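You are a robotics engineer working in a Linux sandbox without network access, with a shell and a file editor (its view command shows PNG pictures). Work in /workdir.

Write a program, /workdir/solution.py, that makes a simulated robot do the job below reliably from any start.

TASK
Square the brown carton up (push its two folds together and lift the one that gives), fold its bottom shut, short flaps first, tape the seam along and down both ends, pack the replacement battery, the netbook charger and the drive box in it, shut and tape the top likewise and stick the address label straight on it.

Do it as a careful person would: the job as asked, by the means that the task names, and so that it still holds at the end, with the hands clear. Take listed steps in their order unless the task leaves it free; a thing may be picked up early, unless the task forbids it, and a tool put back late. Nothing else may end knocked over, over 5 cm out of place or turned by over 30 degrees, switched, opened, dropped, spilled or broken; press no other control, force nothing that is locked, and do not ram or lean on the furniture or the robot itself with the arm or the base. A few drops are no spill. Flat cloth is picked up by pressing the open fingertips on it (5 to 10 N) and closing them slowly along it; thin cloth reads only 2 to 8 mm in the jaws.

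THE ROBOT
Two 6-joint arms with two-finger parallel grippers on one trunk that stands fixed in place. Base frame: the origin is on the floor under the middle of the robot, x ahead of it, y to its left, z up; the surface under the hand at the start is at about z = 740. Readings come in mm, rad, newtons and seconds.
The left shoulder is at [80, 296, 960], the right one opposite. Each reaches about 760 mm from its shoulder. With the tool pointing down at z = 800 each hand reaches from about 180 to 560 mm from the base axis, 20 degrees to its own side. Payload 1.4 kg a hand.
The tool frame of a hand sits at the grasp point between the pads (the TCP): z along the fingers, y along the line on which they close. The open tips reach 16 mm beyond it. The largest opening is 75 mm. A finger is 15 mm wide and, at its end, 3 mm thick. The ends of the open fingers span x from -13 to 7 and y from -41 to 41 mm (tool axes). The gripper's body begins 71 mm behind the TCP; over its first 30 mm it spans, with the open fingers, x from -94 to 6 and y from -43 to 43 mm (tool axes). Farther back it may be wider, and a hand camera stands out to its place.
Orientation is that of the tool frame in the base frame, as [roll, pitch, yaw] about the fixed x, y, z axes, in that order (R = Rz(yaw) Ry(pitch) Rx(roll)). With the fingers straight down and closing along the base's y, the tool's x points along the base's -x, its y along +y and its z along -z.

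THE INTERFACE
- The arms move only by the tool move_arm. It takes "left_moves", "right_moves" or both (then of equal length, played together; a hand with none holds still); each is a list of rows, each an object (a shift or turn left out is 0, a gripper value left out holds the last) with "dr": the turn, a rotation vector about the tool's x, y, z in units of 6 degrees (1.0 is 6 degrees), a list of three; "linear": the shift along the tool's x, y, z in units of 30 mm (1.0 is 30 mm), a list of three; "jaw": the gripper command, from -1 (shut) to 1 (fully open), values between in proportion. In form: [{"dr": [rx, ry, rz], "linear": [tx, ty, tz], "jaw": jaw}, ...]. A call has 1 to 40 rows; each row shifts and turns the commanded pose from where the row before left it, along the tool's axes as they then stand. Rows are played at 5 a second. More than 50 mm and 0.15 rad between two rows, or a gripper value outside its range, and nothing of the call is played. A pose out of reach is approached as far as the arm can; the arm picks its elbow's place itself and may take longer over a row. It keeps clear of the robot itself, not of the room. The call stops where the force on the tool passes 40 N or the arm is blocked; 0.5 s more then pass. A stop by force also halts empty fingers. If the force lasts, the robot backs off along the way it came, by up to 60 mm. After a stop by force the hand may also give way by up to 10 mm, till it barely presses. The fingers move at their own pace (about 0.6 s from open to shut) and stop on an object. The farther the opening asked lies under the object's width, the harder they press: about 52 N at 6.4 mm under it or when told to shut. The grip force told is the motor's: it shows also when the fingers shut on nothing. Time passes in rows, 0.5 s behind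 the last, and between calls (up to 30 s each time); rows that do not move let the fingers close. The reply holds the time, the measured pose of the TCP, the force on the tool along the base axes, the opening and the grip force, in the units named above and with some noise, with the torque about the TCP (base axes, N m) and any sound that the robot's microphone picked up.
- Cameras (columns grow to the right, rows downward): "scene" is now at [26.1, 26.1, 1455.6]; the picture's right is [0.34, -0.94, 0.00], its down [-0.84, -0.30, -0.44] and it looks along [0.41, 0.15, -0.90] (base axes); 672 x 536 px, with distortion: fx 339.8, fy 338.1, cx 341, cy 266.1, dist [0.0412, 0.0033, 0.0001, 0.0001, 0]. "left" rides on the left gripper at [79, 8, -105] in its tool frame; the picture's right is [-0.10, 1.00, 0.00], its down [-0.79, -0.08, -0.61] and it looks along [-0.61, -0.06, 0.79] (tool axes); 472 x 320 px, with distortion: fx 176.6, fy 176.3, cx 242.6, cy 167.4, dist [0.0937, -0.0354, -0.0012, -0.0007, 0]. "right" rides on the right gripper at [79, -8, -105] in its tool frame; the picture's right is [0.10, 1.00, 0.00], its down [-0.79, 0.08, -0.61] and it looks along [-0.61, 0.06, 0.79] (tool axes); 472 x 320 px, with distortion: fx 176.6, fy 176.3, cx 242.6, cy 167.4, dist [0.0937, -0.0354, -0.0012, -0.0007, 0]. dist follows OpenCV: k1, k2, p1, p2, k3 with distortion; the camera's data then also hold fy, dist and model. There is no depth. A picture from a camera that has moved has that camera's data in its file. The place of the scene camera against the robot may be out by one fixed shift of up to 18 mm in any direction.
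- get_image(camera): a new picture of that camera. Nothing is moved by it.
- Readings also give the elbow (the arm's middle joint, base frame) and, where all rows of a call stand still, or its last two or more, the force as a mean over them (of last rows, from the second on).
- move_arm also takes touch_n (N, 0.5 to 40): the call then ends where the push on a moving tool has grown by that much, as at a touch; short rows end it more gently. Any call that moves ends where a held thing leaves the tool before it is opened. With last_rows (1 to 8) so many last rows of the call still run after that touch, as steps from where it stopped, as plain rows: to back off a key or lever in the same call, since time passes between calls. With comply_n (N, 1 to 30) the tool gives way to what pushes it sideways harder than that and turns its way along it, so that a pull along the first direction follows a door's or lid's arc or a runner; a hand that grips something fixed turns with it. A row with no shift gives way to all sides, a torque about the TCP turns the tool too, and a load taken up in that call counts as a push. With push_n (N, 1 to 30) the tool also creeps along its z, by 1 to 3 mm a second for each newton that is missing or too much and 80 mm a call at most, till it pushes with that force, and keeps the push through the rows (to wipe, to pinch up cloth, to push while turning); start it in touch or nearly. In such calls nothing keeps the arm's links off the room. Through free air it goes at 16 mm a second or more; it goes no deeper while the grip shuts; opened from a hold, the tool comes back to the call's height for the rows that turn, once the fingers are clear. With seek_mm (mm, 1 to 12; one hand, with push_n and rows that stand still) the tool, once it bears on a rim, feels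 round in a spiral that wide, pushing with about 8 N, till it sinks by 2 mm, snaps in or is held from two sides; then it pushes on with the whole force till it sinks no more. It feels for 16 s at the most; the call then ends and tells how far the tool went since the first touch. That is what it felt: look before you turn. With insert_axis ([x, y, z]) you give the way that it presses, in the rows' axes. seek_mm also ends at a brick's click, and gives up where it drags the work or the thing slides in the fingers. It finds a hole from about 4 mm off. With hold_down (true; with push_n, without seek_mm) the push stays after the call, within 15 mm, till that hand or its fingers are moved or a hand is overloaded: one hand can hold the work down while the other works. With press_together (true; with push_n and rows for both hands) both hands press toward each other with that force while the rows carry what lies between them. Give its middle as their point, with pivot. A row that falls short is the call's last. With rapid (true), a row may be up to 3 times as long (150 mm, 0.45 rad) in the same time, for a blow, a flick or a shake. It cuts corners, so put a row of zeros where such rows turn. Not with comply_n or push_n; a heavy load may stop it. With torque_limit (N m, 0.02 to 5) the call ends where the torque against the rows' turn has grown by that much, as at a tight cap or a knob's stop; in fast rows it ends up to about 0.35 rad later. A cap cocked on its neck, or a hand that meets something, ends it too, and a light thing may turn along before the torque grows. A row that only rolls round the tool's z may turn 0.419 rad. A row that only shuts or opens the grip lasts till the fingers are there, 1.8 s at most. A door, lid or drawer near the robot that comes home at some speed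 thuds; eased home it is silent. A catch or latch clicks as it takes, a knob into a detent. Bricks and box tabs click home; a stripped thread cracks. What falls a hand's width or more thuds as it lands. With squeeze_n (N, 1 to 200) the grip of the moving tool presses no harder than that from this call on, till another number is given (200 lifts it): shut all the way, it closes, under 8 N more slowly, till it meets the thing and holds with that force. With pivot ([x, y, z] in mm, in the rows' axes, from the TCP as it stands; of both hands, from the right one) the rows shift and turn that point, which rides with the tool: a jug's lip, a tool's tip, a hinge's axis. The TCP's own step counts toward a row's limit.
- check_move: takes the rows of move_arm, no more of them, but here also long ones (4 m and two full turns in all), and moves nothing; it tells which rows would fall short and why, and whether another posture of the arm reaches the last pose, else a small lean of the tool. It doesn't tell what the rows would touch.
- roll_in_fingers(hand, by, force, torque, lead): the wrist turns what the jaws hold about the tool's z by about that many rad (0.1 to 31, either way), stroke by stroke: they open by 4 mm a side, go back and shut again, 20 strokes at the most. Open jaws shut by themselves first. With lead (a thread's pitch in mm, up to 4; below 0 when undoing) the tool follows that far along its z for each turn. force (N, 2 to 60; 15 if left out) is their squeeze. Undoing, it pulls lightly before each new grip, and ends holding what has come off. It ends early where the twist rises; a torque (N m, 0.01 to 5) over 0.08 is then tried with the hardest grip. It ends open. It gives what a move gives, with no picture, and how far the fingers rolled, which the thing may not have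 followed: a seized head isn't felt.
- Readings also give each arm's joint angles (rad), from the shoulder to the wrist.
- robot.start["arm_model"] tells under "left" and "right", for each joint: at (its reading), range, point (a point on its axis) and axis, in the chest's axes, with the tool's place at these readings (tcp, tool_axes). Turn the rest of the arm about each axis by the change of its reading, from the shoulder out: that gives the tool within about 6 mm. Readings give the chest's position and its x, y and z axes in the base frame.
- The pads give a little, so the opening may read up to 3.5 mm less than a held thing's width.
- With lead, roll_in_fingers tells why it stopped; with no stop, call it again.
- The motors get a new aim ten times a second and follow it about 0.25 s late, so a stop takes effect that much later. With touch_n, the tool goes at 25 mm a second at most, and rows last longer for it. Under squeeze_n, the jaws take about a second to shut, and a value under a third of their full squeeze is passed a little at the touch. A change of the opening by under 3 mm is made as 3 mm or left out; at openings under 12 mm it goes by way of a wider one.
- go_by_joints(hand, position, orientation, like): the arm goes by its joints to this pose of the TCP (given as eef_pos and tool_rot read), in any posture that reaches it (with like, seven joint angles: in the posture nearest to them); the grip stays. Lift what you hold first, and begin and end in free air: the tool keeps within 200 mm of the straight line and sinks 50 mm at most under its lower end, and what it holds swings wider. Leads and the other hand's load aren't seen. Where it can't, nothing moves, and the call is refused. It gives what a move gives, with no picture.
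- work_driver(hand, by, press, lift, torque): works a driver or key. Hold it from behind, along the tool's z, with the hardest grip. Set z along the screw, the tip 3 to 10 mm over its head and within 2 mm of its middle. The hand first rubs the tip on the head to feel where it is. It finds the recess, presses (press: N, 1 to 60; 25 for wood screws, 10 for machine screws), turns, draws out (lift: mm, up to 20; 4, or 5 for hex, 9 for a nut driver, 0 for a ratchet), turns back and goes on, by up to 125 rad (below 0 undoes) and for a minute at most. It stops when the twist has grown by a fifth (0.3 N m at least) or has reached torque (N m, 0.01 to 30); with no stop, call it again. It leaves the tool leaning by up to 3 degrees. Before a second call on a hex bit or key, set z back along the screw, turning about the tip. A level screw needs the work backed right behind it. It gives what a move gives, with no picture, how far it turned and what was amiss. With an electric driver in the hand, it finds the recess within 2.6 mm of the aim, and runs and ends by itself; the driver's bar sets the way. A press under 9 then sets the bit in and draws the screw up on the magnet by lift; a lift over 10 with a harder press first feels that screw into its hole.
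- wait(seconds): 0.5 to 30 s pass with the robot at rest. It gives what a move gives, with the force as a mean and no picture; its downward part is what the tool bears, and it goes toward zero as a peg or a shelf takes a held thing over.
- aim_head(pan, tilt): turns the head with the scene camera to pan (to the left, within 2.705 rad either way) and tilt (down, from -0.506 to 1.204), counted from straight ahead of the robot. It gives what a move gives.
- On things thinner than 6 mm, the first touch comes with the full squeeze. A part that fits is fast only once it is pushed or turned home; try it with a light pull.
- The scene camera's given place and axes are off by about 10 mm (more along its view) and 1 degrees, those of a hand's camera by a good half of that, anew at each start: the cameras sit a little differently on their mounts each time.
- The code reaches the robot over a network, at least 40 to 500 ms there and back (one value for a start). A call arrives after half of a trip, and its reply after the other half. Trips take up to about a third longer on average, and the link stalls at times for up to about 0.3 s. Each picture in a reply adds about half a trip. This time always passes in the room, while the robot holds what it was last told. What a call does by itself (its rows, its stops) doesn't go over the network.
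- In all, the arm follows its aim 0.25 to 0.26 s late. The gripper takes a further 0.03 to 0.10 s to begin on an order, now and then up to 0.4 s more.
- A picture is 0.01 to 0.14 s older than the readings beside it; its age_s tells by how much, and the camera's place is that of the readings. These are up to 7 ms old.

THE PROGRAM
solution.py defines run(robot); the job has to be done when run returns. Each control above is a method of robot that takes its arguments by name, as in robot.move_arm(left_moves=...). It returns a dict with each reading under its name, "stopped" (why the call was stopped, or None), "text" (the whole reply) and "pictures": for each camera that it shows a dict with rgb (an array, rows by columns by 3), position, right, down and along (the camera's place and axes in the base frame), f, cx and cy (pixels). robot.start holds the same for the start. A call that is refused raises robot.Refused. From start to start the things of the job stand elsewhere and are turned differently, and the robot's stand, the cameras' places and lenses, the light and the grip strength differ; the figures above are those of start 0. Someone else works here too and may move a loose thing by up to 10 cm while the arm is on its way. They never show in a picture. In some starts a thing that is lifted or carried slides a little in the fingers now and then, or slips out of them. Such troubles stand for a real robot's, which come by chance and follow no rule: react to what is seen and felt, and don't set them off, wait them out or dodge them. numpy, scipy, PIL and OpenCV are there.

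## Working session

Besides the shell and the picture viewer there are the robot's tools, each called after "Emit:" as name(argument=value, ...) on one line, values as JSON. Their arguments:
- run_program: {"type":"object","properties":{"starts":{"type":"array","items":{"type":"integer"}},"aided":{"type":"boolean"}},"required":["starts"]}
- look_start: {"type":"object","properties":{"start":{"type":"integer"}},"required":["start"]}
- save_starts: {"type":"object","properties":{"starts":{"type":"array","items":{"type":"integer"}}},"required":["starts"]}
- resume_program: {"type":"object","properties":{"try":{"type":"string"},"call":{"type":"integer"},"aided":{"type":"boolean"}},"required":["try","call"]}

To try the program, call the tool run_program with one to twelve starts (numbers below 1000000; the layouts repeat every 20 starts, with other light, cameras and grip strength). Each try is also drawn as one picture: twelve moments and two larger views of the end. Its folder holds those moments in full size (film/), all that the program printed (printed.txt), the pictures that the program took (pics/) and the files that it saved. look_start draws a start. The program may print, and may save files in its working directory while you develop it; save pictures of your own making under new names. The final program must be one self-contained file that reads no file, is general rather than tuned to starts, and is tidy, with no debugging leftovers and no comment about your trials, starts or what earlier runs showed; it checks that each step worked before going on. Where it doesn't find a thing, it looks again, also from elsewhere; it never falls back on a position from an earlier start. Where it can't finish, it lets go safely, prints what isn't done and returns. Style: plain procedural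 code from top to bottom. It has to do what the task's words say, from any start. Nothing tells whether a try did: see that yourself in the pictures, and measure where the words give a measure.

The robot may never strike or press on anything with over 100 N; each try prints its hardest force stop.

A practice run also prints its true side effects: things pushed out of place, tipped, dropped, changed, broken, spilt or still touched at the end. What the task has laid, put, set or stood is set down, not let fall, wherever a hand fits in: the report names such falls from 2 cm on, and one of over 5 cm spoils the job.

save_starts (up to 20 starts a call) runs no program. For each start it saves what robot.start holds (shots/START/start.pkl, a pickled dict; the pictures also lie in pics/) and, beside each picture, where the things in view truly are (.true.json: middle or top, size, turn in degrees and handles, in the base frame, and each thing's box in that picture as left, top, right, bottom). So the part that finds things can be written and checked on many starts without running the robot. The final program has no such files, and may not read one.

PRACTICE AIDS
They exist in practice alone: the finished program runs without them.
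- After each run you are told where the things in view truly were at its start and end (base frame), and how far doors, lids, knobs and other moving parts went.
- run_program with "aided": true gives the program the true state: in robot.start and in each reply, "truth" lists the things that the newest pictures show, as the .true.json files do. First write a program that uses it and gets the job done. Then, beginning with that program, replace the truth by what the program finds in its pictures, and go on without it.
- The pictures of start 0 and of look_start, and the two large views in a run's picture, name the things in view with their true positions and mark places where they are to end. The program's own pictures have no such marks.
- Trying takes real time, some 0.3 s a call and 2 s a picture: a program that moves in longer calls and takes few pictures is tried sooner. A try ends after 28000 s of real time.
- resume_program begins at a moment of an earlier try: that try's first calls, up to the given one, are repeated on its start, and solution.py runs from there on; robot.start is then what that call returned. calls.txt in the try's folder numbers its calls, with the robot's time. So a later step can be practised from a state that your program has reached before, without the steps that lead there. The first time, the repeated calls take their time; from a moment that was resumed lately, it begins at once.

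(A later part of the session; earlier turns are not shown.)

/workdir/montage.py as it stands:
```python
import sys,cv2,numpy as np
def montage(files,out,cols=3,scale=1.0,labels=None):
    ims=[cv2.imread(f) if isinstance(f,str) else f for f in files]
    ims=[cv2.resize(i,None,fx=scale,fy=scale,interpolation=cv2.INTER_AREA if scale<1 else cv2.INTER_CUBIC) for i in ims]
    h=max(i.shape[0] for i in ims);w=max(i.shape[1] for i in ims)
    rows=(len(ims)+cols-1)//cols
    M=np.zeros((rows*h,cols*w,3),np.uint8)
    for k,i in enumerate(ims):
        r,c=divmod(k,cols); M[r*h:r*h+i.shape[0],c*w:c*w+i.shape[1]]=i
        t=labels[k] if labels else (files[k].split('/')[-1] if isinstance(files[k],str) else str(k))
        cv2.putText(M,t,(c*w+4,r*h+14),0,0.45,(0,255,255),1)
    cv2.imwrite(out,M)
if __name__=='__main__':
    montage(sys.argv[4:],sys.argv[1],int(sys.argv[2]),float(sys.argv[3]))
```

View /workdir/tmp/m1.png

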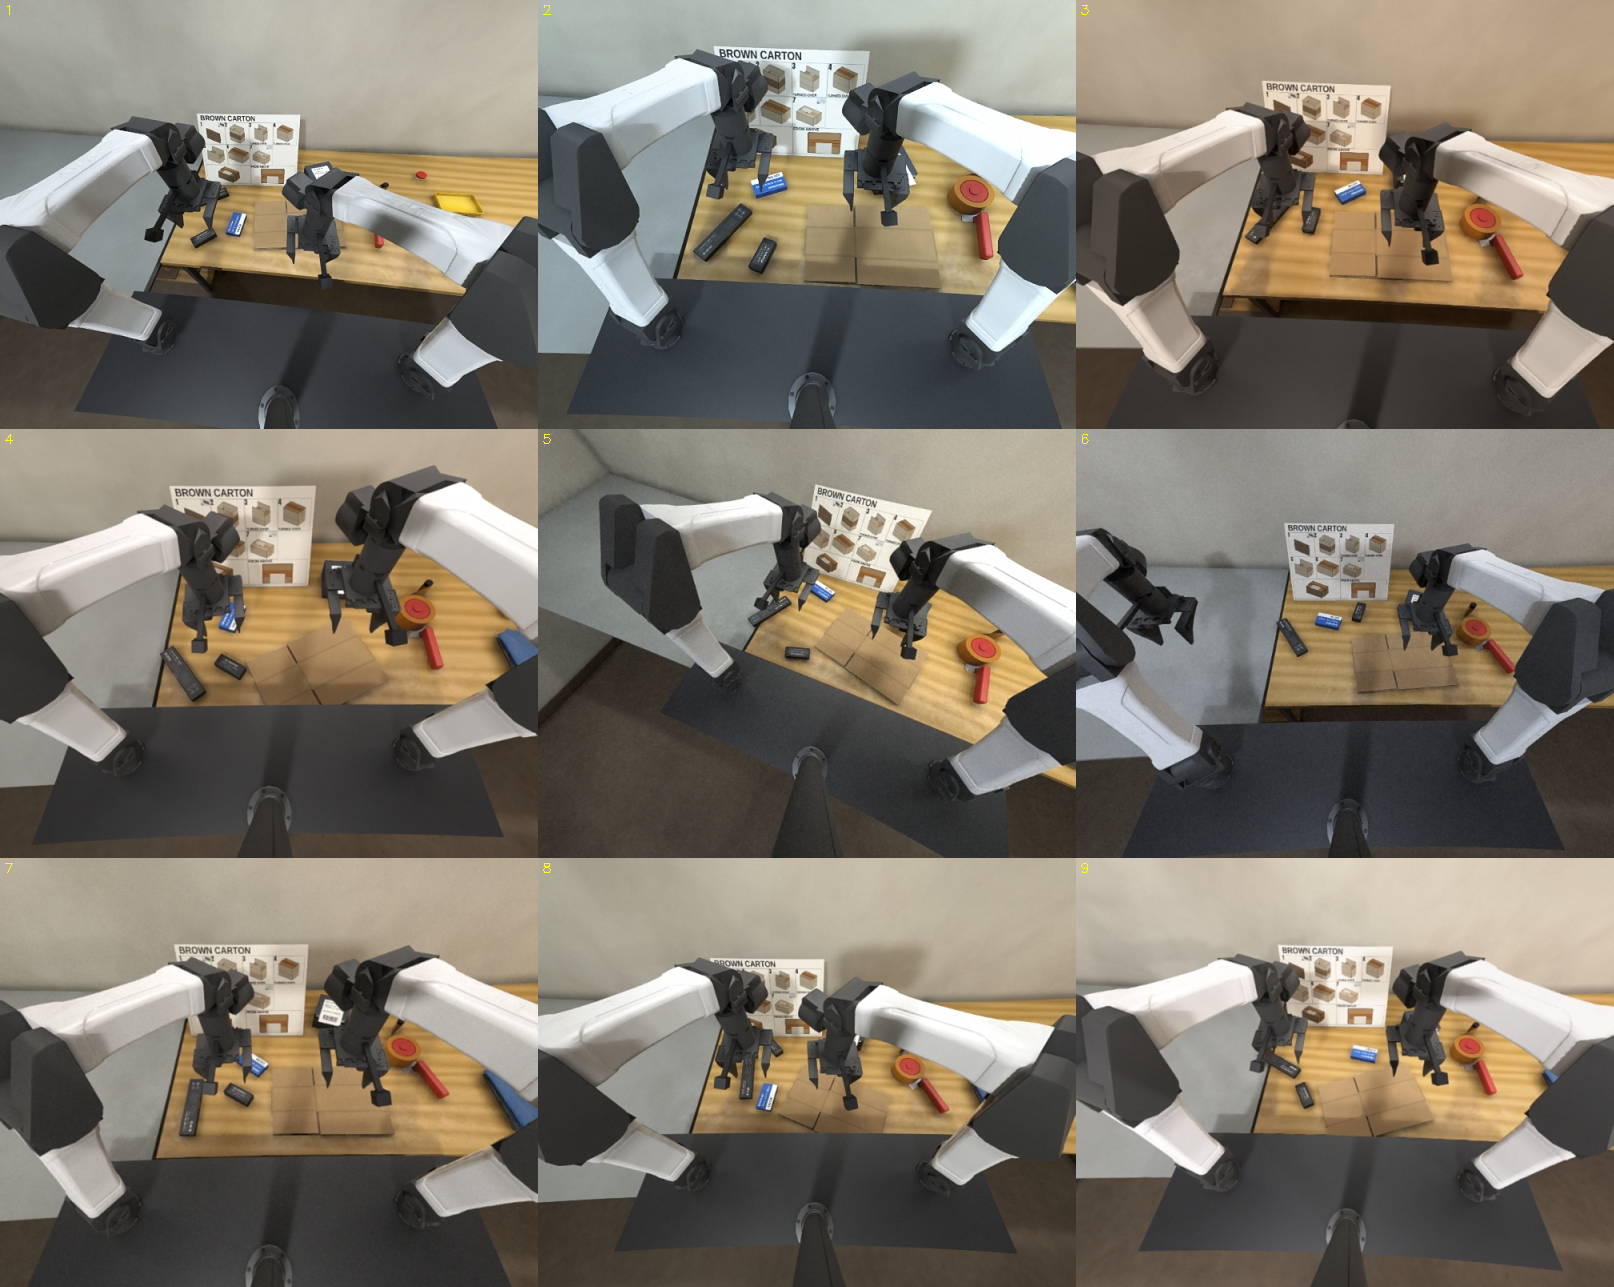

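```bash
cd /workdir; python3 - <<'E'
import pickle,numpy as np
from scipy.spatial.transform import Rotation as Rot
import scipy,cv2
print(scipy.__version__,cv2.__version__,np.__version__)
np.set_printoptions(precision=3,suppress=True)
for s in range(20):
    d=pickle.load(open(f'shots/{s}/start.pkl','rb'))
    print(s,d['left_eef_pos'],d['right_eef_pos'],d['chest position'],d['head pan, tilt'],[ (round(p['f']),p['rgb'].shape[:2]) for p in d['pictures'].values()],d['pictures']['scene']['position'])
# zero pose
for s in (0,1,2):
  d=pickle.load(open(f'shots/{s}/start.pkl','rb'))
  for side in ('left','right'):
    m=d['arm_model'][side]
    P=np.array(m['point']);A=np.array(m['axis']);at=np.array(m['at']);tcp=np.array(m['tcp']);R=np.array(m['tool_axes']).T
    q=np.array([0,0,0,np.pi/2,0,np.pi/2,0])
    P=P.copy();A=A.copy()
    for i in range(7):
        if i==2: continue
        r=Rot.from_rotvec(A[i]/np.linalg.norm(A[i])*(q[i]-at[i])).as_matrix()
        for j in range(i+1,7):
            P[j]=P[i]+r@(P[j]-P[i]);A[j]=r@A[j]
        tcp=P[i]+r@(tcp-P[i]);R=r@R
    print(side);print(np.c_[P,A]);print(tcp);print(R)
E
```

```text
1.16.1 4.12.0 2.3.5
0 [318.9, 236.0, 998.8] [272.2, -26.4, 978.9] [0.1, -0.1, 959.9] [0.346, 1.115] [(340, (536, 672)), (177, (320, 472)), (177, (320, 472))] [  26.1   26.1 1455.6]
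1 [306.8, 254.3, 1014.0] [264.4, -55.6, 954.3] [0.2, 0.0, 960.0] [0.115, 0.958] [(261, (536, 672)), (177, (320, 472)), (177, (320, 472))] [  44.6   10.4 1468.6]
2 [355.8, 174.0, 954.0] [316.2, -102.9, 954.2] [0.1, -0.1, 960.2] [0.042, 1.093] [(344, (536, 672)), (177, (320, 472)), (177, (320, 472))] [  32.8    3.4 1457.3]
3 [357.0, 170.8, 954.3] [315.7, -107.6, 953.9] [0.2, -0.2, 960.0] [0.037, 0.974] [(317, (536, 672)), (177, (320, 472)), (177, (320, 472))] [  43.8    3.3 1467.3]
4 [315.3, 115.9, 957.4] [285.6, -175.0, 1012.6] [-0.0, -0.1, 959.9] [0.007, 1.1] [(313, (536, 672)), (177, (320, 472)), (177, (320, 472))] [  32.     0.6 1456.6]
5 [328.9, 227.3, 952.7] [320.3, -79.8, 954.9] [0.0, -0.0, 959.9] [0.382, 1.15] [(243, (536, 672)), (177, (320, 472)), (177, (320, 472))] [  21.8   27.3 1452.8]
6 [362.9, 471.3, 955.0] [340.9, -202.6, 953.5] [0.0, 0.0, 960.2] [-0.03, 1.0] [(269, (536, 672)), (177, (320, 472)), (177, (320, 472))] [  41.4   -2.7 1464.9]
7 [322.9, 90.4, 954.1] [286.6, -171.4, 992.9] [-0.0, -0.2, 960.0] [-0.023, 1.035] [(298, (536, 672)), (177, (320, 472)), (177, (320, 472))] [  38.4   -1.9 1462. ]
8 [290.9, 166.9, 984.4] [267.2, -55.2, 976.6] [-0.1, -0.1, 960.1] [0.014, 1.063] [(244, (536, 672)), (177, (320, 472)), (177, (320, 472))] [  35.7    1.2 1459.6]
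9 [348.9, 191.3, 954.3] [299.3, -148.7, 982.4] [-0.1, 0.1, 959.9] [0.019, 1.072] [(261, (536, 672)), (177, (320, 472)), (177, (320, 472))] [  35.     1.6 1458.9]
10 [315.6, 321.4, 1016.8] [271.9, -25.0, 976.5] [0.0, 0.0, 960.0] [0.314, 1.04] [(271, (536, 672)), (177, (320, 472)), (177, (320, 472))] [  33.7   25.9 1461.5]
11 [320.7, 103.1, 954.7] [338.9, -202.5, 953.5] [-0.1, -0.1, 960.0] [0.023, 0.979] [(285, (536, 672)), (177, (320, 472)), (177, (320, 472))] [  43.4    2.1 1466.7]
12 [309.9, 288.7, 953.0] [271.0, -34.4, 993.7] [0.1, -0.2, 960.1] [0.188, 1.103] [(342, (536, 672)), (177, (320, 472)), (177, (320, 472))] [  30.5   14.7 1456.5]
13 [281.9, 280.1, 994.0] [271.7, -45.4, 953.4] [-0.0, -0.1, 959.9] [0.084, 1.119] [(266, (536, 672)), (177, (320, 472)), (177, (320, 472))] [  30.1    6.3 1455.2]
14 [325.1, 227.5, 954.2] [272.1, -26.4, 954.9] [0.1, 0.1, 959.9] [0.332, 1.075] [(249, (536, 672)), (177, (320, 472)), (177, (320, 472))] [  30.1   26.3 1458.6]
15 [336.9, 212.9, 979.2] [261.2, -81.8, 1000.2] [-0.0, -0.2, 960.0] [0.377, 1.037] [(301, (536, 672)), (177, (320, 472)), (177, (320, 472))] [  32.3   31.  1461.8]
16 [346.5, 501.3, 954.3] [294.5, -157.3, 1009.1] [-0.0, 0.0, 960.1] [-0.089, 1.021] [(344, (536, 672)), (177, (320, 472)), (177, (320, 472))] [  39.3   -7.6 1463. ]
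17 [278.8, 442.7, 949.7] [360.7, -162.5, 954.4] [0.1, -0.0, 959.8] [-0.016, 1.065] [(289, (536, 672)), (177, (320, 472)), (177, (320, 472))] [  35.5   -1.3 1459.4]
18 [289.7, 417.9, 953.5] [290.2, -162.6, 1011.4] [-0.1, -0.1, 959.9] [-0.068, 0.942] [(310, (536, 672)), (177, (320, 472)), (177, (320, 472))] [  46.3   -6.4 1470.1]
19 [310.4, 119.5, 953.8] [336.8, -206.1, 953.8] [-0.2, 0.1, 960.0] [0.033, 1.072] [(276, (536, 672)), (177, (320, 472)), (177, (320, 472))] [  34.9    2.7 1458.9]
left
[[ 60.    300.    -40.9     0.      0.     -1.   ]
 [ 80.024 299.998   0.      0.      1.      0.   ]
 [ 80.024 299.998   0.      0.      0.      0.   ]
 [ 80.004 299.963 264.002   0.      1.      0.   ]
 [325.021 299.962 324.057   0.      1.      0.   ]
 [399.007 300.003 363.552   0.     -0.      1.   ]
 [434.336 299.977 323.974  -1.     -0.     -0.   ]]
[565.384 300.019 280.067]
[[ 0.  0.  1.]
 [-0.  1.  0.]
 [-1. -0.  0.]]
right
[[  60.    -300.     -40.9      0.       0.       1.   ]
 [  79.958 -299.952   -0.       0.       1.       0.   ]
 [  79.958 -299.952   -0.       0.       0.       0.   ]
 [  80.018 -299.971  264.072    0.       1.       0.   ]
 [ 325.015 -299.961  324.067    0.       1.       0.   ]
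 [ 399.017 -299.957  363.549    0.      -0.      -1.   ]
 [ 434.325 -299.977  324.022    1.       0.       0.   ]]
[ 565.413 -300.012  280.126]
[[ 0. -0.  1.]
 [-0.  1.  0.]
 [-1. -0.  0.]]
left
[[ 60.    300.    -40.9     0.      0.     -1.   ]
 [ 79.974 299.93   -0.     -0.      1.      0.   ]
 [ 79.974 299.93   -0.      0.      0.      0.   ]
 [ 79.974 299.921 263.984  -0.      1.     -0.   ]
 [325.037 300.011 323.956  -0.      1.     -0.   ]
 [399.054 300.022 363.411   0.      0.      1.   ]
 [434.345 300.016 323.963  -1.     -0.      0.   ]]
[565.327 300.056 279.868]
[[-0. -0.  1.]
 [ 0.  1.  0.]
 [-1.  0. -0.]]
right
[[  60.    -300.     -40.9      0.       0.       1.   ]
 [  79.942 -299.977    0.      -0.       1.       0.   ]
 [  79.942 -299.977    0.       0.       0.       0.   ]
 [  80.    -300.017  263.998   -0.       1.      -0.   ]
 [ 324.915 -299.973  324.052   -0.       1.      -0.   ]
 [ 398.972 -299.993  363.673    0.       0.      -1.   ]
 [ 434.224 -299.994  324.115    1.      -0.       0.   ]]
[ 565.217 -300.037  280.137]
[[ 0. -0.  1.]
 [ 0.  1. -0.]
 [-1.  0.  0.]]
left
[[ 60.    300.    -40.9     0.      0.     -1.   ]
 [ 80.002 299.933   0.      0.      1.      0.   ]
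 [ 80.002 299.933   0.      0.      0.      0.   ]
 [ 79.97  299.969 263.968   0.      1.      0.   ]
 [325.003 300.    324.045   0.      1.      0.   ]
 [399.055 299.971 363.493  -0.      0.      1.   ]
 [434.31  299.997 323.998  -1.      0.     -0.   ]]
[565.352 299.942 279.994]
[[ 0.  0.  1.]
 [-0.  1. -0.]
 [-1. -0.  0.]]
right
[[  60.    -300.     -40.9      0.       0.       1.   ]
 [  79.997 -299.93     0.      -0.       1.       0.   ]
 [  79.997 -299.93     0.       0.       0.       0.   ]
 [  80.003 -299.943  264.05    -0.       1.       0.   ]
 [ 324.943 -299.962  324.026   -0.       1.       0.   ]
 [ 398.951 -299.982  363.513    0.      -0.      -1.   ]
 [ 434.258 -299.965  324.028    1.      -0.       0.   ]]
[ 565.246 -299.954  280.065]
[[ 0.  0.  1.]
 [-0.  1. -0.]
 [-1. -0.  0.]]
```

Emit:
look_start(start=6)

```text
clock: 0.0
left_eef_pos: [362.9, 471.3, 955.0]
left_tool_rot: [3.126, 0.024, -3.126]
left_ft_force: [-0.6, 0.4, -0.1]
left_ft_torque: [0.0, 0.02, -0.03]
left_gripper_width: 74.9
left_grasp_force: 0.1
left_joint angles: [-0.459, 0.421, 0.0, 1.408, 1.283, 1.574, -0.443]
left_elbow: [174.9, 356.9, 1201.0]
right_eef_pos: [340.9, -202.6, 953.5]
right_tool_rot: [3.131, 0.01, -3.136]
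right_ft_force: [-0.7, -0.8, 0.2]
right_ft_torque: [-0.02, -0.01, 0.0]
right_gripper_width: 74.9
right_grasp_force: 0.0
right_joint angles: [0.288, 0.248, 0.0, 1.649, 1.23, 1.564, 0.283]
right_elbow: [141.1, -276.0, 1216.0]
chest position: [0.0, 0.0, 960.2]
chest axes: [[1.0, -0.0002, 0.0], [0.0002, 1.0, 0.0], [0.0, 0.0, 1.0]]
head pan, tilt: [-0.03, 1.0]
pictures: runs/002_start6/pics/000_scene.png, runs/002_start6/pics/000_right.png, runs/002_start6/pics/000_left.png
```

View /workdir/runs/002_start6/pics/000_scene.png

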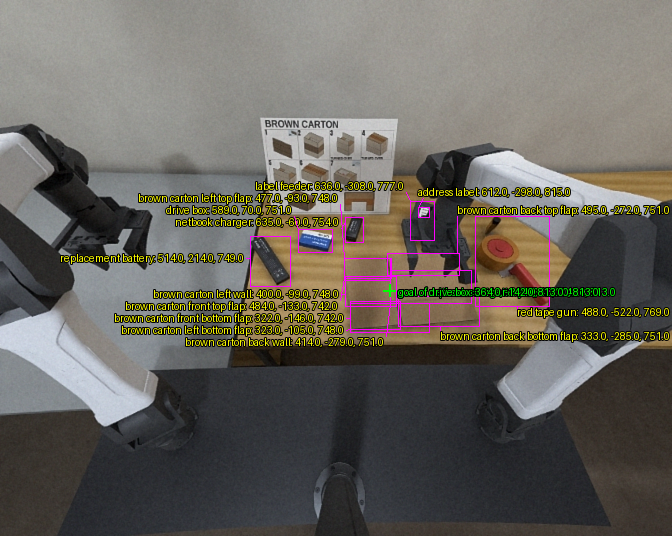

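```bash
cd /workdir; mkdir -p src exp; cat > src/kin.py <<'E'
import numpy as np
import cv2
from scipy.spatial.transform import Rotation as Rot

X, Y, Z = np.eye(3)
SIDES = ("left", "right")
JOINT_LO = np.array([-2.583, -1.536, 0.035, -1.536, 0.035, -2.059])
JOINT_HI = np.array([3.019, 2.059, 3.054, 1.536, 3.107, 2.059])


def vec(*a):
    return np.array(a, float)


def unit(v):
    return np.asarray(v, float) / np.linalg.norm(v)


def turn(axis, deg):
    return Rot.from_rotvec(unit(axis) * np.radians(deg)).as_matrix()


def rotvec(R):
    return Rot.from_matrix(R).as_rotvec()


def tool_axes(z, x):
    """Tool orientation with the fingers along z and the camera side as near to x as can be."""
    z = unit(z)
    x = unit(np.asarray(x, float) - z * np.dot(x, z))
    return np.column_stack([x, np.cross(z, x), z])


def _ry(a):
    c, s = np.cos(a), np.sin(a)
    return np.array([[c, 0, s], [0, 1, 0], [-s, 0, c]])


def _rz(a):
    c, s = np.cos(a), np.sin(a)
    return np.array([[c, -s, 0], [s, c, 0], [0, 0, 1]])


def _rx(a):
    c, s = np.cos(a), np.sin(a)
    return np.array([[1, 0, 0], [0, c, -s], [0, s, c]])


TOOL0 = np.array([[0., 0, 1], [0, 1, 0], [-1, 0, 0]])


def forward(side, q):
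    """TCP pose, and a point and the axis of each of the six joints."""
    s = 1 if side == "left" else -1
    p, R = vec(60, 300 * s, 960), _rz(-s * q[0])
    pts, axes = [p], [-s * Z]
    for step, a in ((vec(20, 0, 0), q[1]), (vec(0, 0, 264), q[2] - np.pi / 2), (vec(245, 0, 60), q[3])):
        p = p + R @ step
        R = R @ _ry(a)
        pts.append(p)
        axes.append(R[:, 1])
    p = p + R @ vec(74, 0, 0)
    pts += [p, p]
    axes.append(s * R[:, 2])
    R = R @ _rz(s * (q[4] - np.pi / 2))
    axes.append(-s * R[:, 0])
    R = R @ _rx(-s * q[5])
    return p + R @ vec(166.3, 0, -44), R @ TOOL0, np.array(pts), np.array(axes)


def wrap(a):
    return (a + np.pi) % (2 * np.pi) - np.pi


def inverse(side, p, R):
    """Joint angles for a TCP pose and their least distance from a limit in rad (negative: out of reach)."""
    s = 1 if side == "left" else -1
    w = p - R @ vec(44, 0, 166.3) - vec(60, 300 * s, 960)
    yaw = np.arctan2(w[1], w[0])
    H = _rz(-yaw) @ R @ TOOL0.T
    pitch = np.arctan2(-H[2, 0], H[0, 0])
    swing = np.arcsin(np.clip(H[1, 0], -1, 1))
    K = (_ry(pitch) @ _rz(swing)).T @ H
    roll = np.arctan2(K[2, 1], K[1, 1])
    r = np.hypot(w[0], w[1]) - 20 - 74 * np.cos(pitch)
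    h = w[2] + 74 * np.sin(pitch)
    a, b, d = 264.0, np.hypot(245, 60), np.hypot(r, h)
    cos_elbow = (d * d - a * a - b * b) / (2 * a * b)
    bend = np.arccos(np.clip(cos_elbow, -1, 1))
    q2 = np.arctan2(r, h) - np.arctan2(b * np.sin(bend), a + b * np.cos(bend))
    q3 = bend + np.arctan2(60, 245)
    q = vec(-s * yaw, q2, q3, wrap(pitch - q2 - q3 + np.pi / 2), np.pi / 2 + s * swing, -s * roll)
    margin = min(np.min(q - JOINT_LO), np.min(JOINT_HI - q), (a + b - d) / 100)
    return q, margin
E
python3 - <<'E'
import pickle,sys
sys.path.insert(0,'src')
from kin import *
np.set_printoptions(precision=3,suppress=True)
for s in range(4):
    d=pickle.load(open(f'shots/{s}/start.pkl','rb'))
    for side in SIDES:
        q=np.array(d[side+'_joint angles'])[[0,1,3,4,5,6]]
        p,R,_,_=forward(side,q)
        R2=Rot.from_euler('xyz',d[side+'_tool_rot']).as_matrix()
        print(p-d[side+'_eef_pos'],rotvec(R.T@R2),inverse(side,p,R)[0]-q)
E
cat > exp/e1.py <<'E'
import pickle
class B: pass
def pose(r,side):
    return np.array(r[side+'_eef_pos']),Rot.from_euler('xyz',r[side+'_tool_rot']).as_matrix()
def rows_to(p0,R0,p1,R1,step=40,ang=0.12):
    n=int(max(1,np.ceil(np.linalg.norm(p1-p0)/step),np.ceil(np.linalg.norm(rotvec(R0.T@R1))/ang)))
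    rv=rotvec(R0.T@R1)/n; rows=[];R=R0
    for i in range(n):
        rows.append({'linear':list(R.T@(p1-p0)/n/30),'dr':list(np.degrees(rv)/6)})
        R=R@Rot.from_rotvec(rv).as_matrix()
    return rows
def run(robot):
    np.set_printoptions(precision=3,suppress=True)
    r=robot.start
    print([a for a in dir(robot) if not a.startswith('_')])
    T={t['name']:t for t in r['truth']}
    print(T.keys())
    def go(side,p1,R1):
        nonlocal r
        p0,R0=pose(r,side)
        print('margin',inverse(side,p1,R1))
        r=robot.move_arm(**{side+'_moves':rows_to(p0,R0,p1,R1)})
        p,R=pose(r,side)
        print(side,'err',p-p1,np.degrees(rotvec(R@R1.T)),r['stopped'],list(r['pictures']),r[side+'_ft_force'])
    down=tool_axes(-Z,-X)
    go('right',vec(300,-450,1000),down)
    print(r['text'])
    print({k:v for k,v in r.items() if k not in('pictures','text','truth')})
    # still rows: does the command restart from the reading?
    for i in range(4):
        r=robot.move_arm(right_moves=[{'jaw':1}]); print(r['right_eef_pos'],r['clock'])
    for i in range(4):
        r=robot.move_arm(right_moves=[{'linear':[0,0.1,0]}]); print(r['right_eef_pos'],r['clock'])
    go('left',vec(300,450,1000),down)
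    r=robot.aim_head(pan=0.1,tilt=0.6); print(r['text'])
    robot.get_image(camera='scene')
    L=np.array(T['carton leaflet']['centre'])
    # camera looks at leaflet
    def look(side,cam,target,up):
        a=unit(target-cam)
        # camera axes in tool
        al=vec(-0.61,-0.06 if side=='left' else 0.06,0.79); dn=vec(-0.79,-0.08 if side=='left' else 0.08,-0.61)
        C=tool_axes(al,dn); W=tool_axes(a,-up)
        R=W@C.T
        go(side,cam-R@vec(79,8 if side=='left' else -8,-105),R)
    for dy,dz in ((0,0),(100,50),(-100,50),(-80,-30),(80,-30)):
        d=230 if dy==0 else 140
        tg=L+vec(0,dy,dz)
        look('left',tg+vec(-d,0,20),tg+vec(0,0,-40 if dy else -60),-Z)
        robot.get_image(camera='left')
E
cat src/kin.py exp/e1.py > solution.py
```

```text
[ 0.121  0.01  -0.068] [ 0.001  0.001 -0.   ] [-0.  0. -0.  0.  0. -0.]
[-0.175  0.578  0.118] [ 0.    -0.002  0.   ] [ 0. -0.  0. -0.  0.  0.]
[0.001 0.025 0.244] [-0.     0.     0.001] [ 0.  0.  0. -0.  0.  0.]
[-0.293 -0.092 -0.186] [-0.002  0.     0.001] [ 0. -0.  0. -0.  0.  0.]
[-0.174  0.018 -0.067] [ 0.002  0.    -0.   ] [ 0. -0.  0.  0.  0.  0.]
[-0.421  0.18  -0.18 ] [ 0.001 -0.001  0.001] [ 0.  0. -0.  0.  0.  0.]
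[0.553 0.477 0.084] [ 0.001  0.003 -0.   ] [-0. -0.  0. -0.  0. -0.]
[-0.407 -0.256 -0.431] [-0.    -0.002 -0.001] [ 0.  0.  0. -0.  0.  0.]
```

Emit:
run_program(starts=[0], aided=true)

```text
start 0: the program ran to its end; ended at 21 s after 22 calls; force stops 0; side effects: carton leaflet is still touched; picture: runs/003_start0/film.png
truly, at the start (base frame, mm): brown carton middle [264.0, 34.0, 742.0], turned -82.0 degrees; replacement battery middle [210.0, 329.0, 749.0], turned 90.0 degrees; brown carton inside top [225.0, 28.0, 813.0], turned -82.0 degrees; netbook charger middle [510.0, 138.0, 754.0], turned -58.0 degrees; drive box middle [352.0, 397.0, 751.0], turned 164.0 degrees; address label middle [607.0, -85.0, 815.0], turned -101.0 degrees; brown carton back wall middle [284.0, -105.0, 751.0], turned to 178.0 degrees (shut 90.0, open 0.0); brown carton back top flap middle [364.0, -93.0, 751.0], turned to 0.0 degrees (shut 90.0, open 0.0); brown carton back bottom flap middle [203.0, -116.0, 751.0], turned to 0.0 degrees (shut 90.0, open 0.0); brown carton left wall middle [259.0, 74.0, 748.0], turned to 2.0 degrees (shut 90.0, open 0.0); brown carton front top flap middle [345.0, 45.0, 742.0], turned to 0.0 degrees (shut 90.0, open 0.0); brown carton front bottom flap middle [184.0, 22.0, 742.0], turned to 0.0 degrees (shut 90.0, open 0.0); brown carton left top flap middle [335.0, 85.0, 748.0], turned to 0.0 degrees (shut 90.0, open 0.0); brown carton left bottom flap middle [182.0, 63.0, 748.0], turned to 0.0 degrees (shut 90.0, open 0.0); red tape gun middle [401.0, -272.0, 769.0], turned 11.0 degrees; carton leaflet middle [701.0, 211.0, 873.0], turned -87.0 degrees
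truly, at the end (base frame, mm): netbook charger middle [510.0, 138.0, 754.0], turned -58.0 degrees; drive box middle [352.0, 397.0, 751.0], turned 164.0 degrees; address label middle [607.0, -85.0, 815.0], turned -101.0 degrees; carton leaflet middle [715.0, 219.0, 873.0], turned -89.0 degrees; folded blue t-shirt middle [313.0, -630.0, 771.0], turned -89.0 degrees; red tape gun middle [401.0, -272.0, 769.0], turned 11.0 degrees; folded grey t-shirt middle [305.0, -638.0, 750.0], turned -91.0 degrees; label feeder middle [633.0, -89.0, 777.0], turned -101.0 degrees; brown carton left top flap middle [335.0, 85.0, 748.0], turned to 0.0 degrees (shut 90.0, open 0.0); brown carton right wall middle [290.0, -145.0, 744.0], turned to 2.0 degrees (shut 90.0, open 0.0); brown carton right bottom flap middle [213.0, -155.0, 744.0], turned to -0.0 degrees (shut 90.0, open 0.0); brown carton front top flap middle [345.0, 45.0, 742.0], turned to 0.0 degrees (shut 90.0, open 0.0); brown carton right top flap middle [366.0, -133.0, 744.0], turned to -0.0 degrees (shut 90.0, open 0.0); yellow tray middle [510.0, -680.0, 751.0], turned -90.0 degrees; brown carton back wall middle [284.0, -105.0, 751.0], turned to 178.0 degrees (shut 90.0, open 0.0); brown carton back bottom flap middle [203.0, -116.0, 751.0], turned to 0.0 degrees (shut 90.0, open 0.0)
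truly, parts that move: brown carton back wall turns from 90 (shut) to 0 (open) degrees: 178 at the start, 178 to 178 on the way, 178 at the end; brown carton back top flap turns from 90 (shut) to 0 (open) degrees: 0 at the start, 0 to 0 on the way, 0 at the end; brown carton back bottom flap turns from 90 (shut) to 0 (open) degrees: 0 at the start, 0 to 0 on the way, 0 at the end; brown carton left wall turns from 90 (shut) to 0 (open) degrees: 2 at the start, 2 to 2 on the way, 2 at the end; brown carton front top flap turns from 90 (shut) to 0 (open) degrees: 0 at the start, 0 to 0 on the way, 0 at the end; brown carton front bottom flap turns from 90 (shut) to 0 (open) degrees: 0 at the start, 0 to 0 on the way, 0 at the end; brown carton left top flap turns from 90 (shut) to 0 (open) degrees: 0 at the start, 0 to 0 on the way, 0 at the end; brown carton left bottom flap turns from 90 (shut) to 0 (open) degrees: 0 at the start, 0 to 0 on the way, 0 at the end
t': [-3.117, 0.011, 3.119], 'right_ft_force': [-4.8, 3.0, -4.1], 'right_ft_torque': [-0.12, -0.03, -0.08], 'right_gripper_width': 75.0, 'right_grasp_force': 0.0, 'right_joint angles': [-0.489, 0.169, 0.0, 1.562, 1.389, 1.588, -0.466], 'right_elbow': [117.1, -330.0, 1220.1], "right joints allow a turn about the tool's z of": [2.618, -1.571], 'chest position': [0.1, -0.1, 959.9], 'chest axes': [[1.0, 0.0, 0.0], [0.0, 1.0, 0.0], [0.0, 0.0, 1.0]], 'head pan, tilt': [0.346, 1.115]}
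[296.9, -451.7, 999.7] 3.7
[297.0, -451.8, 999.8] 4.6
[297.1, -451.8, 999.8] 5.5
[297.2, -451.8, 999.9] 6.3
[297.6, -450.8, 1000.0] 7.1
[298.6, -449.4, 1000.1] 8.0
[299.2, -447.9, 999.9] 8.8
[300.6, -445.7, 1000.1] 9.7
margin (array([-0.486,  0.19 ,  1.538,  1.414,  1.571, -0.486]), np.float64(0.1218525769840455))
left err [-1.1 -0.2 -1. ] [ 0.907 -0.787  1.931] None [] [-5.9, -2.9, -3.7]
clock: 13.0
left_eef_pos: [298.8, 451.2, 1000.4]
left_tool_rot: [3.126, 0.014, -3.128]
left_ft_force: [-5.1, -3.1, -4.2]
left_ft_torque: [0.07, -0.04, 0.09]
left_gripper_width: 75.0
left_grasp_force: 0.1
left_joint angles: [-0.489, 0.171, 0.0, 1.557, 1.395, 1.578, -0.475]
left_elbow: [117.1, 329.9, 1220.1]
right_eef_pos: [300.7, -445.1, 1000.1]
right_tool_rot: [-3.121, 0.005, -3.136]
right_ft_force: [0.8, -0.8, 1.4]
right_ft_torque: [-0.13, -0.01, 0.07]
right_gripper_width: 75.0
right_grasp_force: 0.2
right_joint angles: [-0.463, 0.169, 0.0, 1.56, 1.398, 1.587, -0.468]
right_elbow: [118.1, -329.0, 1220.0]
chest position: [0.1, -0.1, 959.9]
chest axes: [[1.0, 0.0, 0.0], [0.0, 1.0, 0.0], [0.0, 0.0, 1.0]]
head pan, tilt: [0.099, 0.6]
margin (array([0.174, 0.786, 1.317, 0.469, 1.664, 0.246]), np.float64(0.7298584703971949))
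left err [-18.992  -7.968   1.384] [-1.126  3.102 -2.628] None [] [-7.8, 1.6, -0.8]
margin (array([-0.027,  1.272,  0.24 ,  1.123,  1.557,  0.077]), np.float64(-0.3136111306510088))
left err [ -9.648 -25.068   3.251] [ 0.044 -5.597  2.444] None [] [-9.1, 0.3, -2.0]
margin (array([0.309, 1.286, 0.24 , 1.129, 1.717, 0.372]), np.float64(-0.6009955545630953))
left err [-14.948 165.832   2.351] [ 0.072 -4.373  1.454] None [] [-6.7, 0.6, -0.1]
margin (array([0.277, 1.423, 0.24 , 0.989, 1.702, 0.344]), np.float64(-0.3696087464479217))
left err [-16.448 122.132  71.151] [-0.135 -3.526 -0.06 ] None [] [-4.6, 0.4, 0.3]
margin (array([0.008, 1.417, 0.24 , 0.978, 1.573, 0.107]), np.float64(-0.13184678268273956))
left err [-19.248 -29.168  45.651] [-0.167 -1.109  0.78 ] None [] [-5.8, -0.7, 1.6]
```

```bash
cd /workdir; ls runs/003_start0 runs/003_start0/*/; head -c 2500 runs/003_start0/printed.txt; cat runs/003_start0/calls.txt | cut -c1-200; python3 montage.py tmp/m.png 2 1.6 runs/003_start0/pics/*left.png
```

```text
runs/003_start0:
calls.txt
film
film.png
pics
printed.txt
solution.py

runs/003_start0/film/:
00_0s.png
01_0s.png
02_5s.png
03_5s.png
04_12s.png
05_12s.png
06_13s.png
07_13s.png
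08_19s.png
09_19s.png
10_21s.png
11_21s.png

runs/003_start0/pics/:
000_left.json
000_left.png
000_right.json
000_right.png
000_scene.json
000_scene.png
014_scene.json
014_scene.png
016_left.json
016_left.png
018_left.json
018_left.png
021_left.json
021_left.png
023_left.json
023_left.png
025_left.json
025_left.png
['Refused', 'start']
dict_keys(['brown carton', 'replacement battery', 'brown carton inside', 'netbook charger', 'drive box', 'address label', 'brown carton back wall', 'brown carton back top flap', 'brown carton back bottom flap', 'brown carton left wall', 'brown carton front top flap', 'brown carton front bottom flap', 'brown carton left top flap', 'brown carton left bottom flap', 'red tape gun', 'carton leaflet'])
margin (array([-0.486,  0.19 ,  1.538,  1.414,  1.571, -0.486]), np.float64(0.1218525769840455))
right err [-2.1 -2.1 -0.4] [-1.416 -0.614 -1.302] None [] [-4.8, 3.0, -4.1]
clock: 2.9
left_eef_pos: [318.9, 236.0, 998.8]
left_tool_rot: [-3.131, 0.015, 3.131]
left_ft_force: [0.1, 0.7, -0.3]
left_ft_torque: [-0.04, 0.0, -0.02]
left_gripper_width: 75.0
left_grasp_force: 0.0
left_joint angles: [0.206, 0.129, 0.0, 1.611, 1.384, 1.564, 0.195]
left_elbow: [113.0, 289.0, 1222.0]
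right_eef_pos: [297.9, -452.1, 999.6]
right_tool_rot: [-3.117, 0.011, 3.119]
right_ft_force: [-4.8, 3.0, -4.1]
right_ft_torque: [-0.12, -0.03, -0.08]
right_gripper_width: 75.0
right_grasp_force: 0.0
right_joint angles: [-0.489, 0.169, 0.0, 1.562, 1.389, 1.588, -0.466]
right_elbow: [117.1, -330.0, 1220.1]
right joints allow a turn about the tool's z of: [2.618, -1.571]
chest position: [0.1, -0.1, 959.9]
chest axes: [[1.0, 0.0, 0.0], [0.0, 1.0, 0.0], [0.0, 0.0, 1.0]]
head pan, tilt: [0.346, 1.115]
{'stopped': None, 'clock': 2.9, 'left_eef_pos': [318.9, 236.0, 998.8], 'left_tool_rot': [-3.131, 0.015, 3.131], 'left_ft_force': [0.1, 0.7, -0.3], 'left_ft_torque': [-0.04, 0.0, -0.02], 'left_gripper_width': 75.0, 'left_grasp_force': 0.0, 'left_joint angles': [0.206, 0.129, 0.0, 1.611, 1.384, 1.564, 0.195], 'left_elbow': [113.0, 289.0, 1222.0], 'right_eef_pos': [297.9, -452.1, 999.6], 'right_tool_rot': [-3.117, 0.011, 3.119], 'right_ft_force': [-4.8, 3.0, -4.1], 'right_ft_torque': [-0.12, -0.03, -0.08], 'right_gripper_width': 75.0, 'right_grasp_force': 0.0, 'right_joint angles': [-0.489, 0.169, 0.0, 1.562, 1.389, 1.588, -0.466], 'right_elbow': [117.1, -330.0, 1220.1], "right joints allow a turn about the tool's z of": [2.618, -1.571], 'chest position': [0.1, -0.1, 959.9], 'chest axes': [[1.0, 0.0, 0.0], [0.0, 1.0, 0.0], [0.0, 0.0, 1.0]], 'head pan, tilt': [0.346, 1.115]}
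[296.9, -451.7, 999.7] 3.7
[297.0, -451.8, 999.8] 4.6
[297.1, -451.8, 999.8] 5.5
[297.2, -451.8, 999.9] 6.3
[297.6, -450.8, 1000.0] 7.1
[298.6, -449.4, 1000.1] 8.0
[299.2, -447.9, 999.9] 8.8
[300.6, -445.7, 1000.1] 9.7
1 2.9 s move_arm
2 3.7 s move_arm
3 4.6 s move_arm
4 5.5 s move_arm
5 6.3 s move_arm
6 7.1 s move_arm
7 8.0 s move_arm
8 8.8 s move_arm
9 9.7 s move_arm
10 11.5 s move_arm
11 13.0 s aim_head
12 13.1 s get_image
13 16.1 s move_arm
14 16.2 s get_image
15 17.7 s move_arm
16 17.8 s get_image
17 18.8 s move_arm
18 19.0 s get_image
19 19.8 s move_arm
20 20.0 s get_image
21 21.1 s move_arm
22 21.2 s get_image
```

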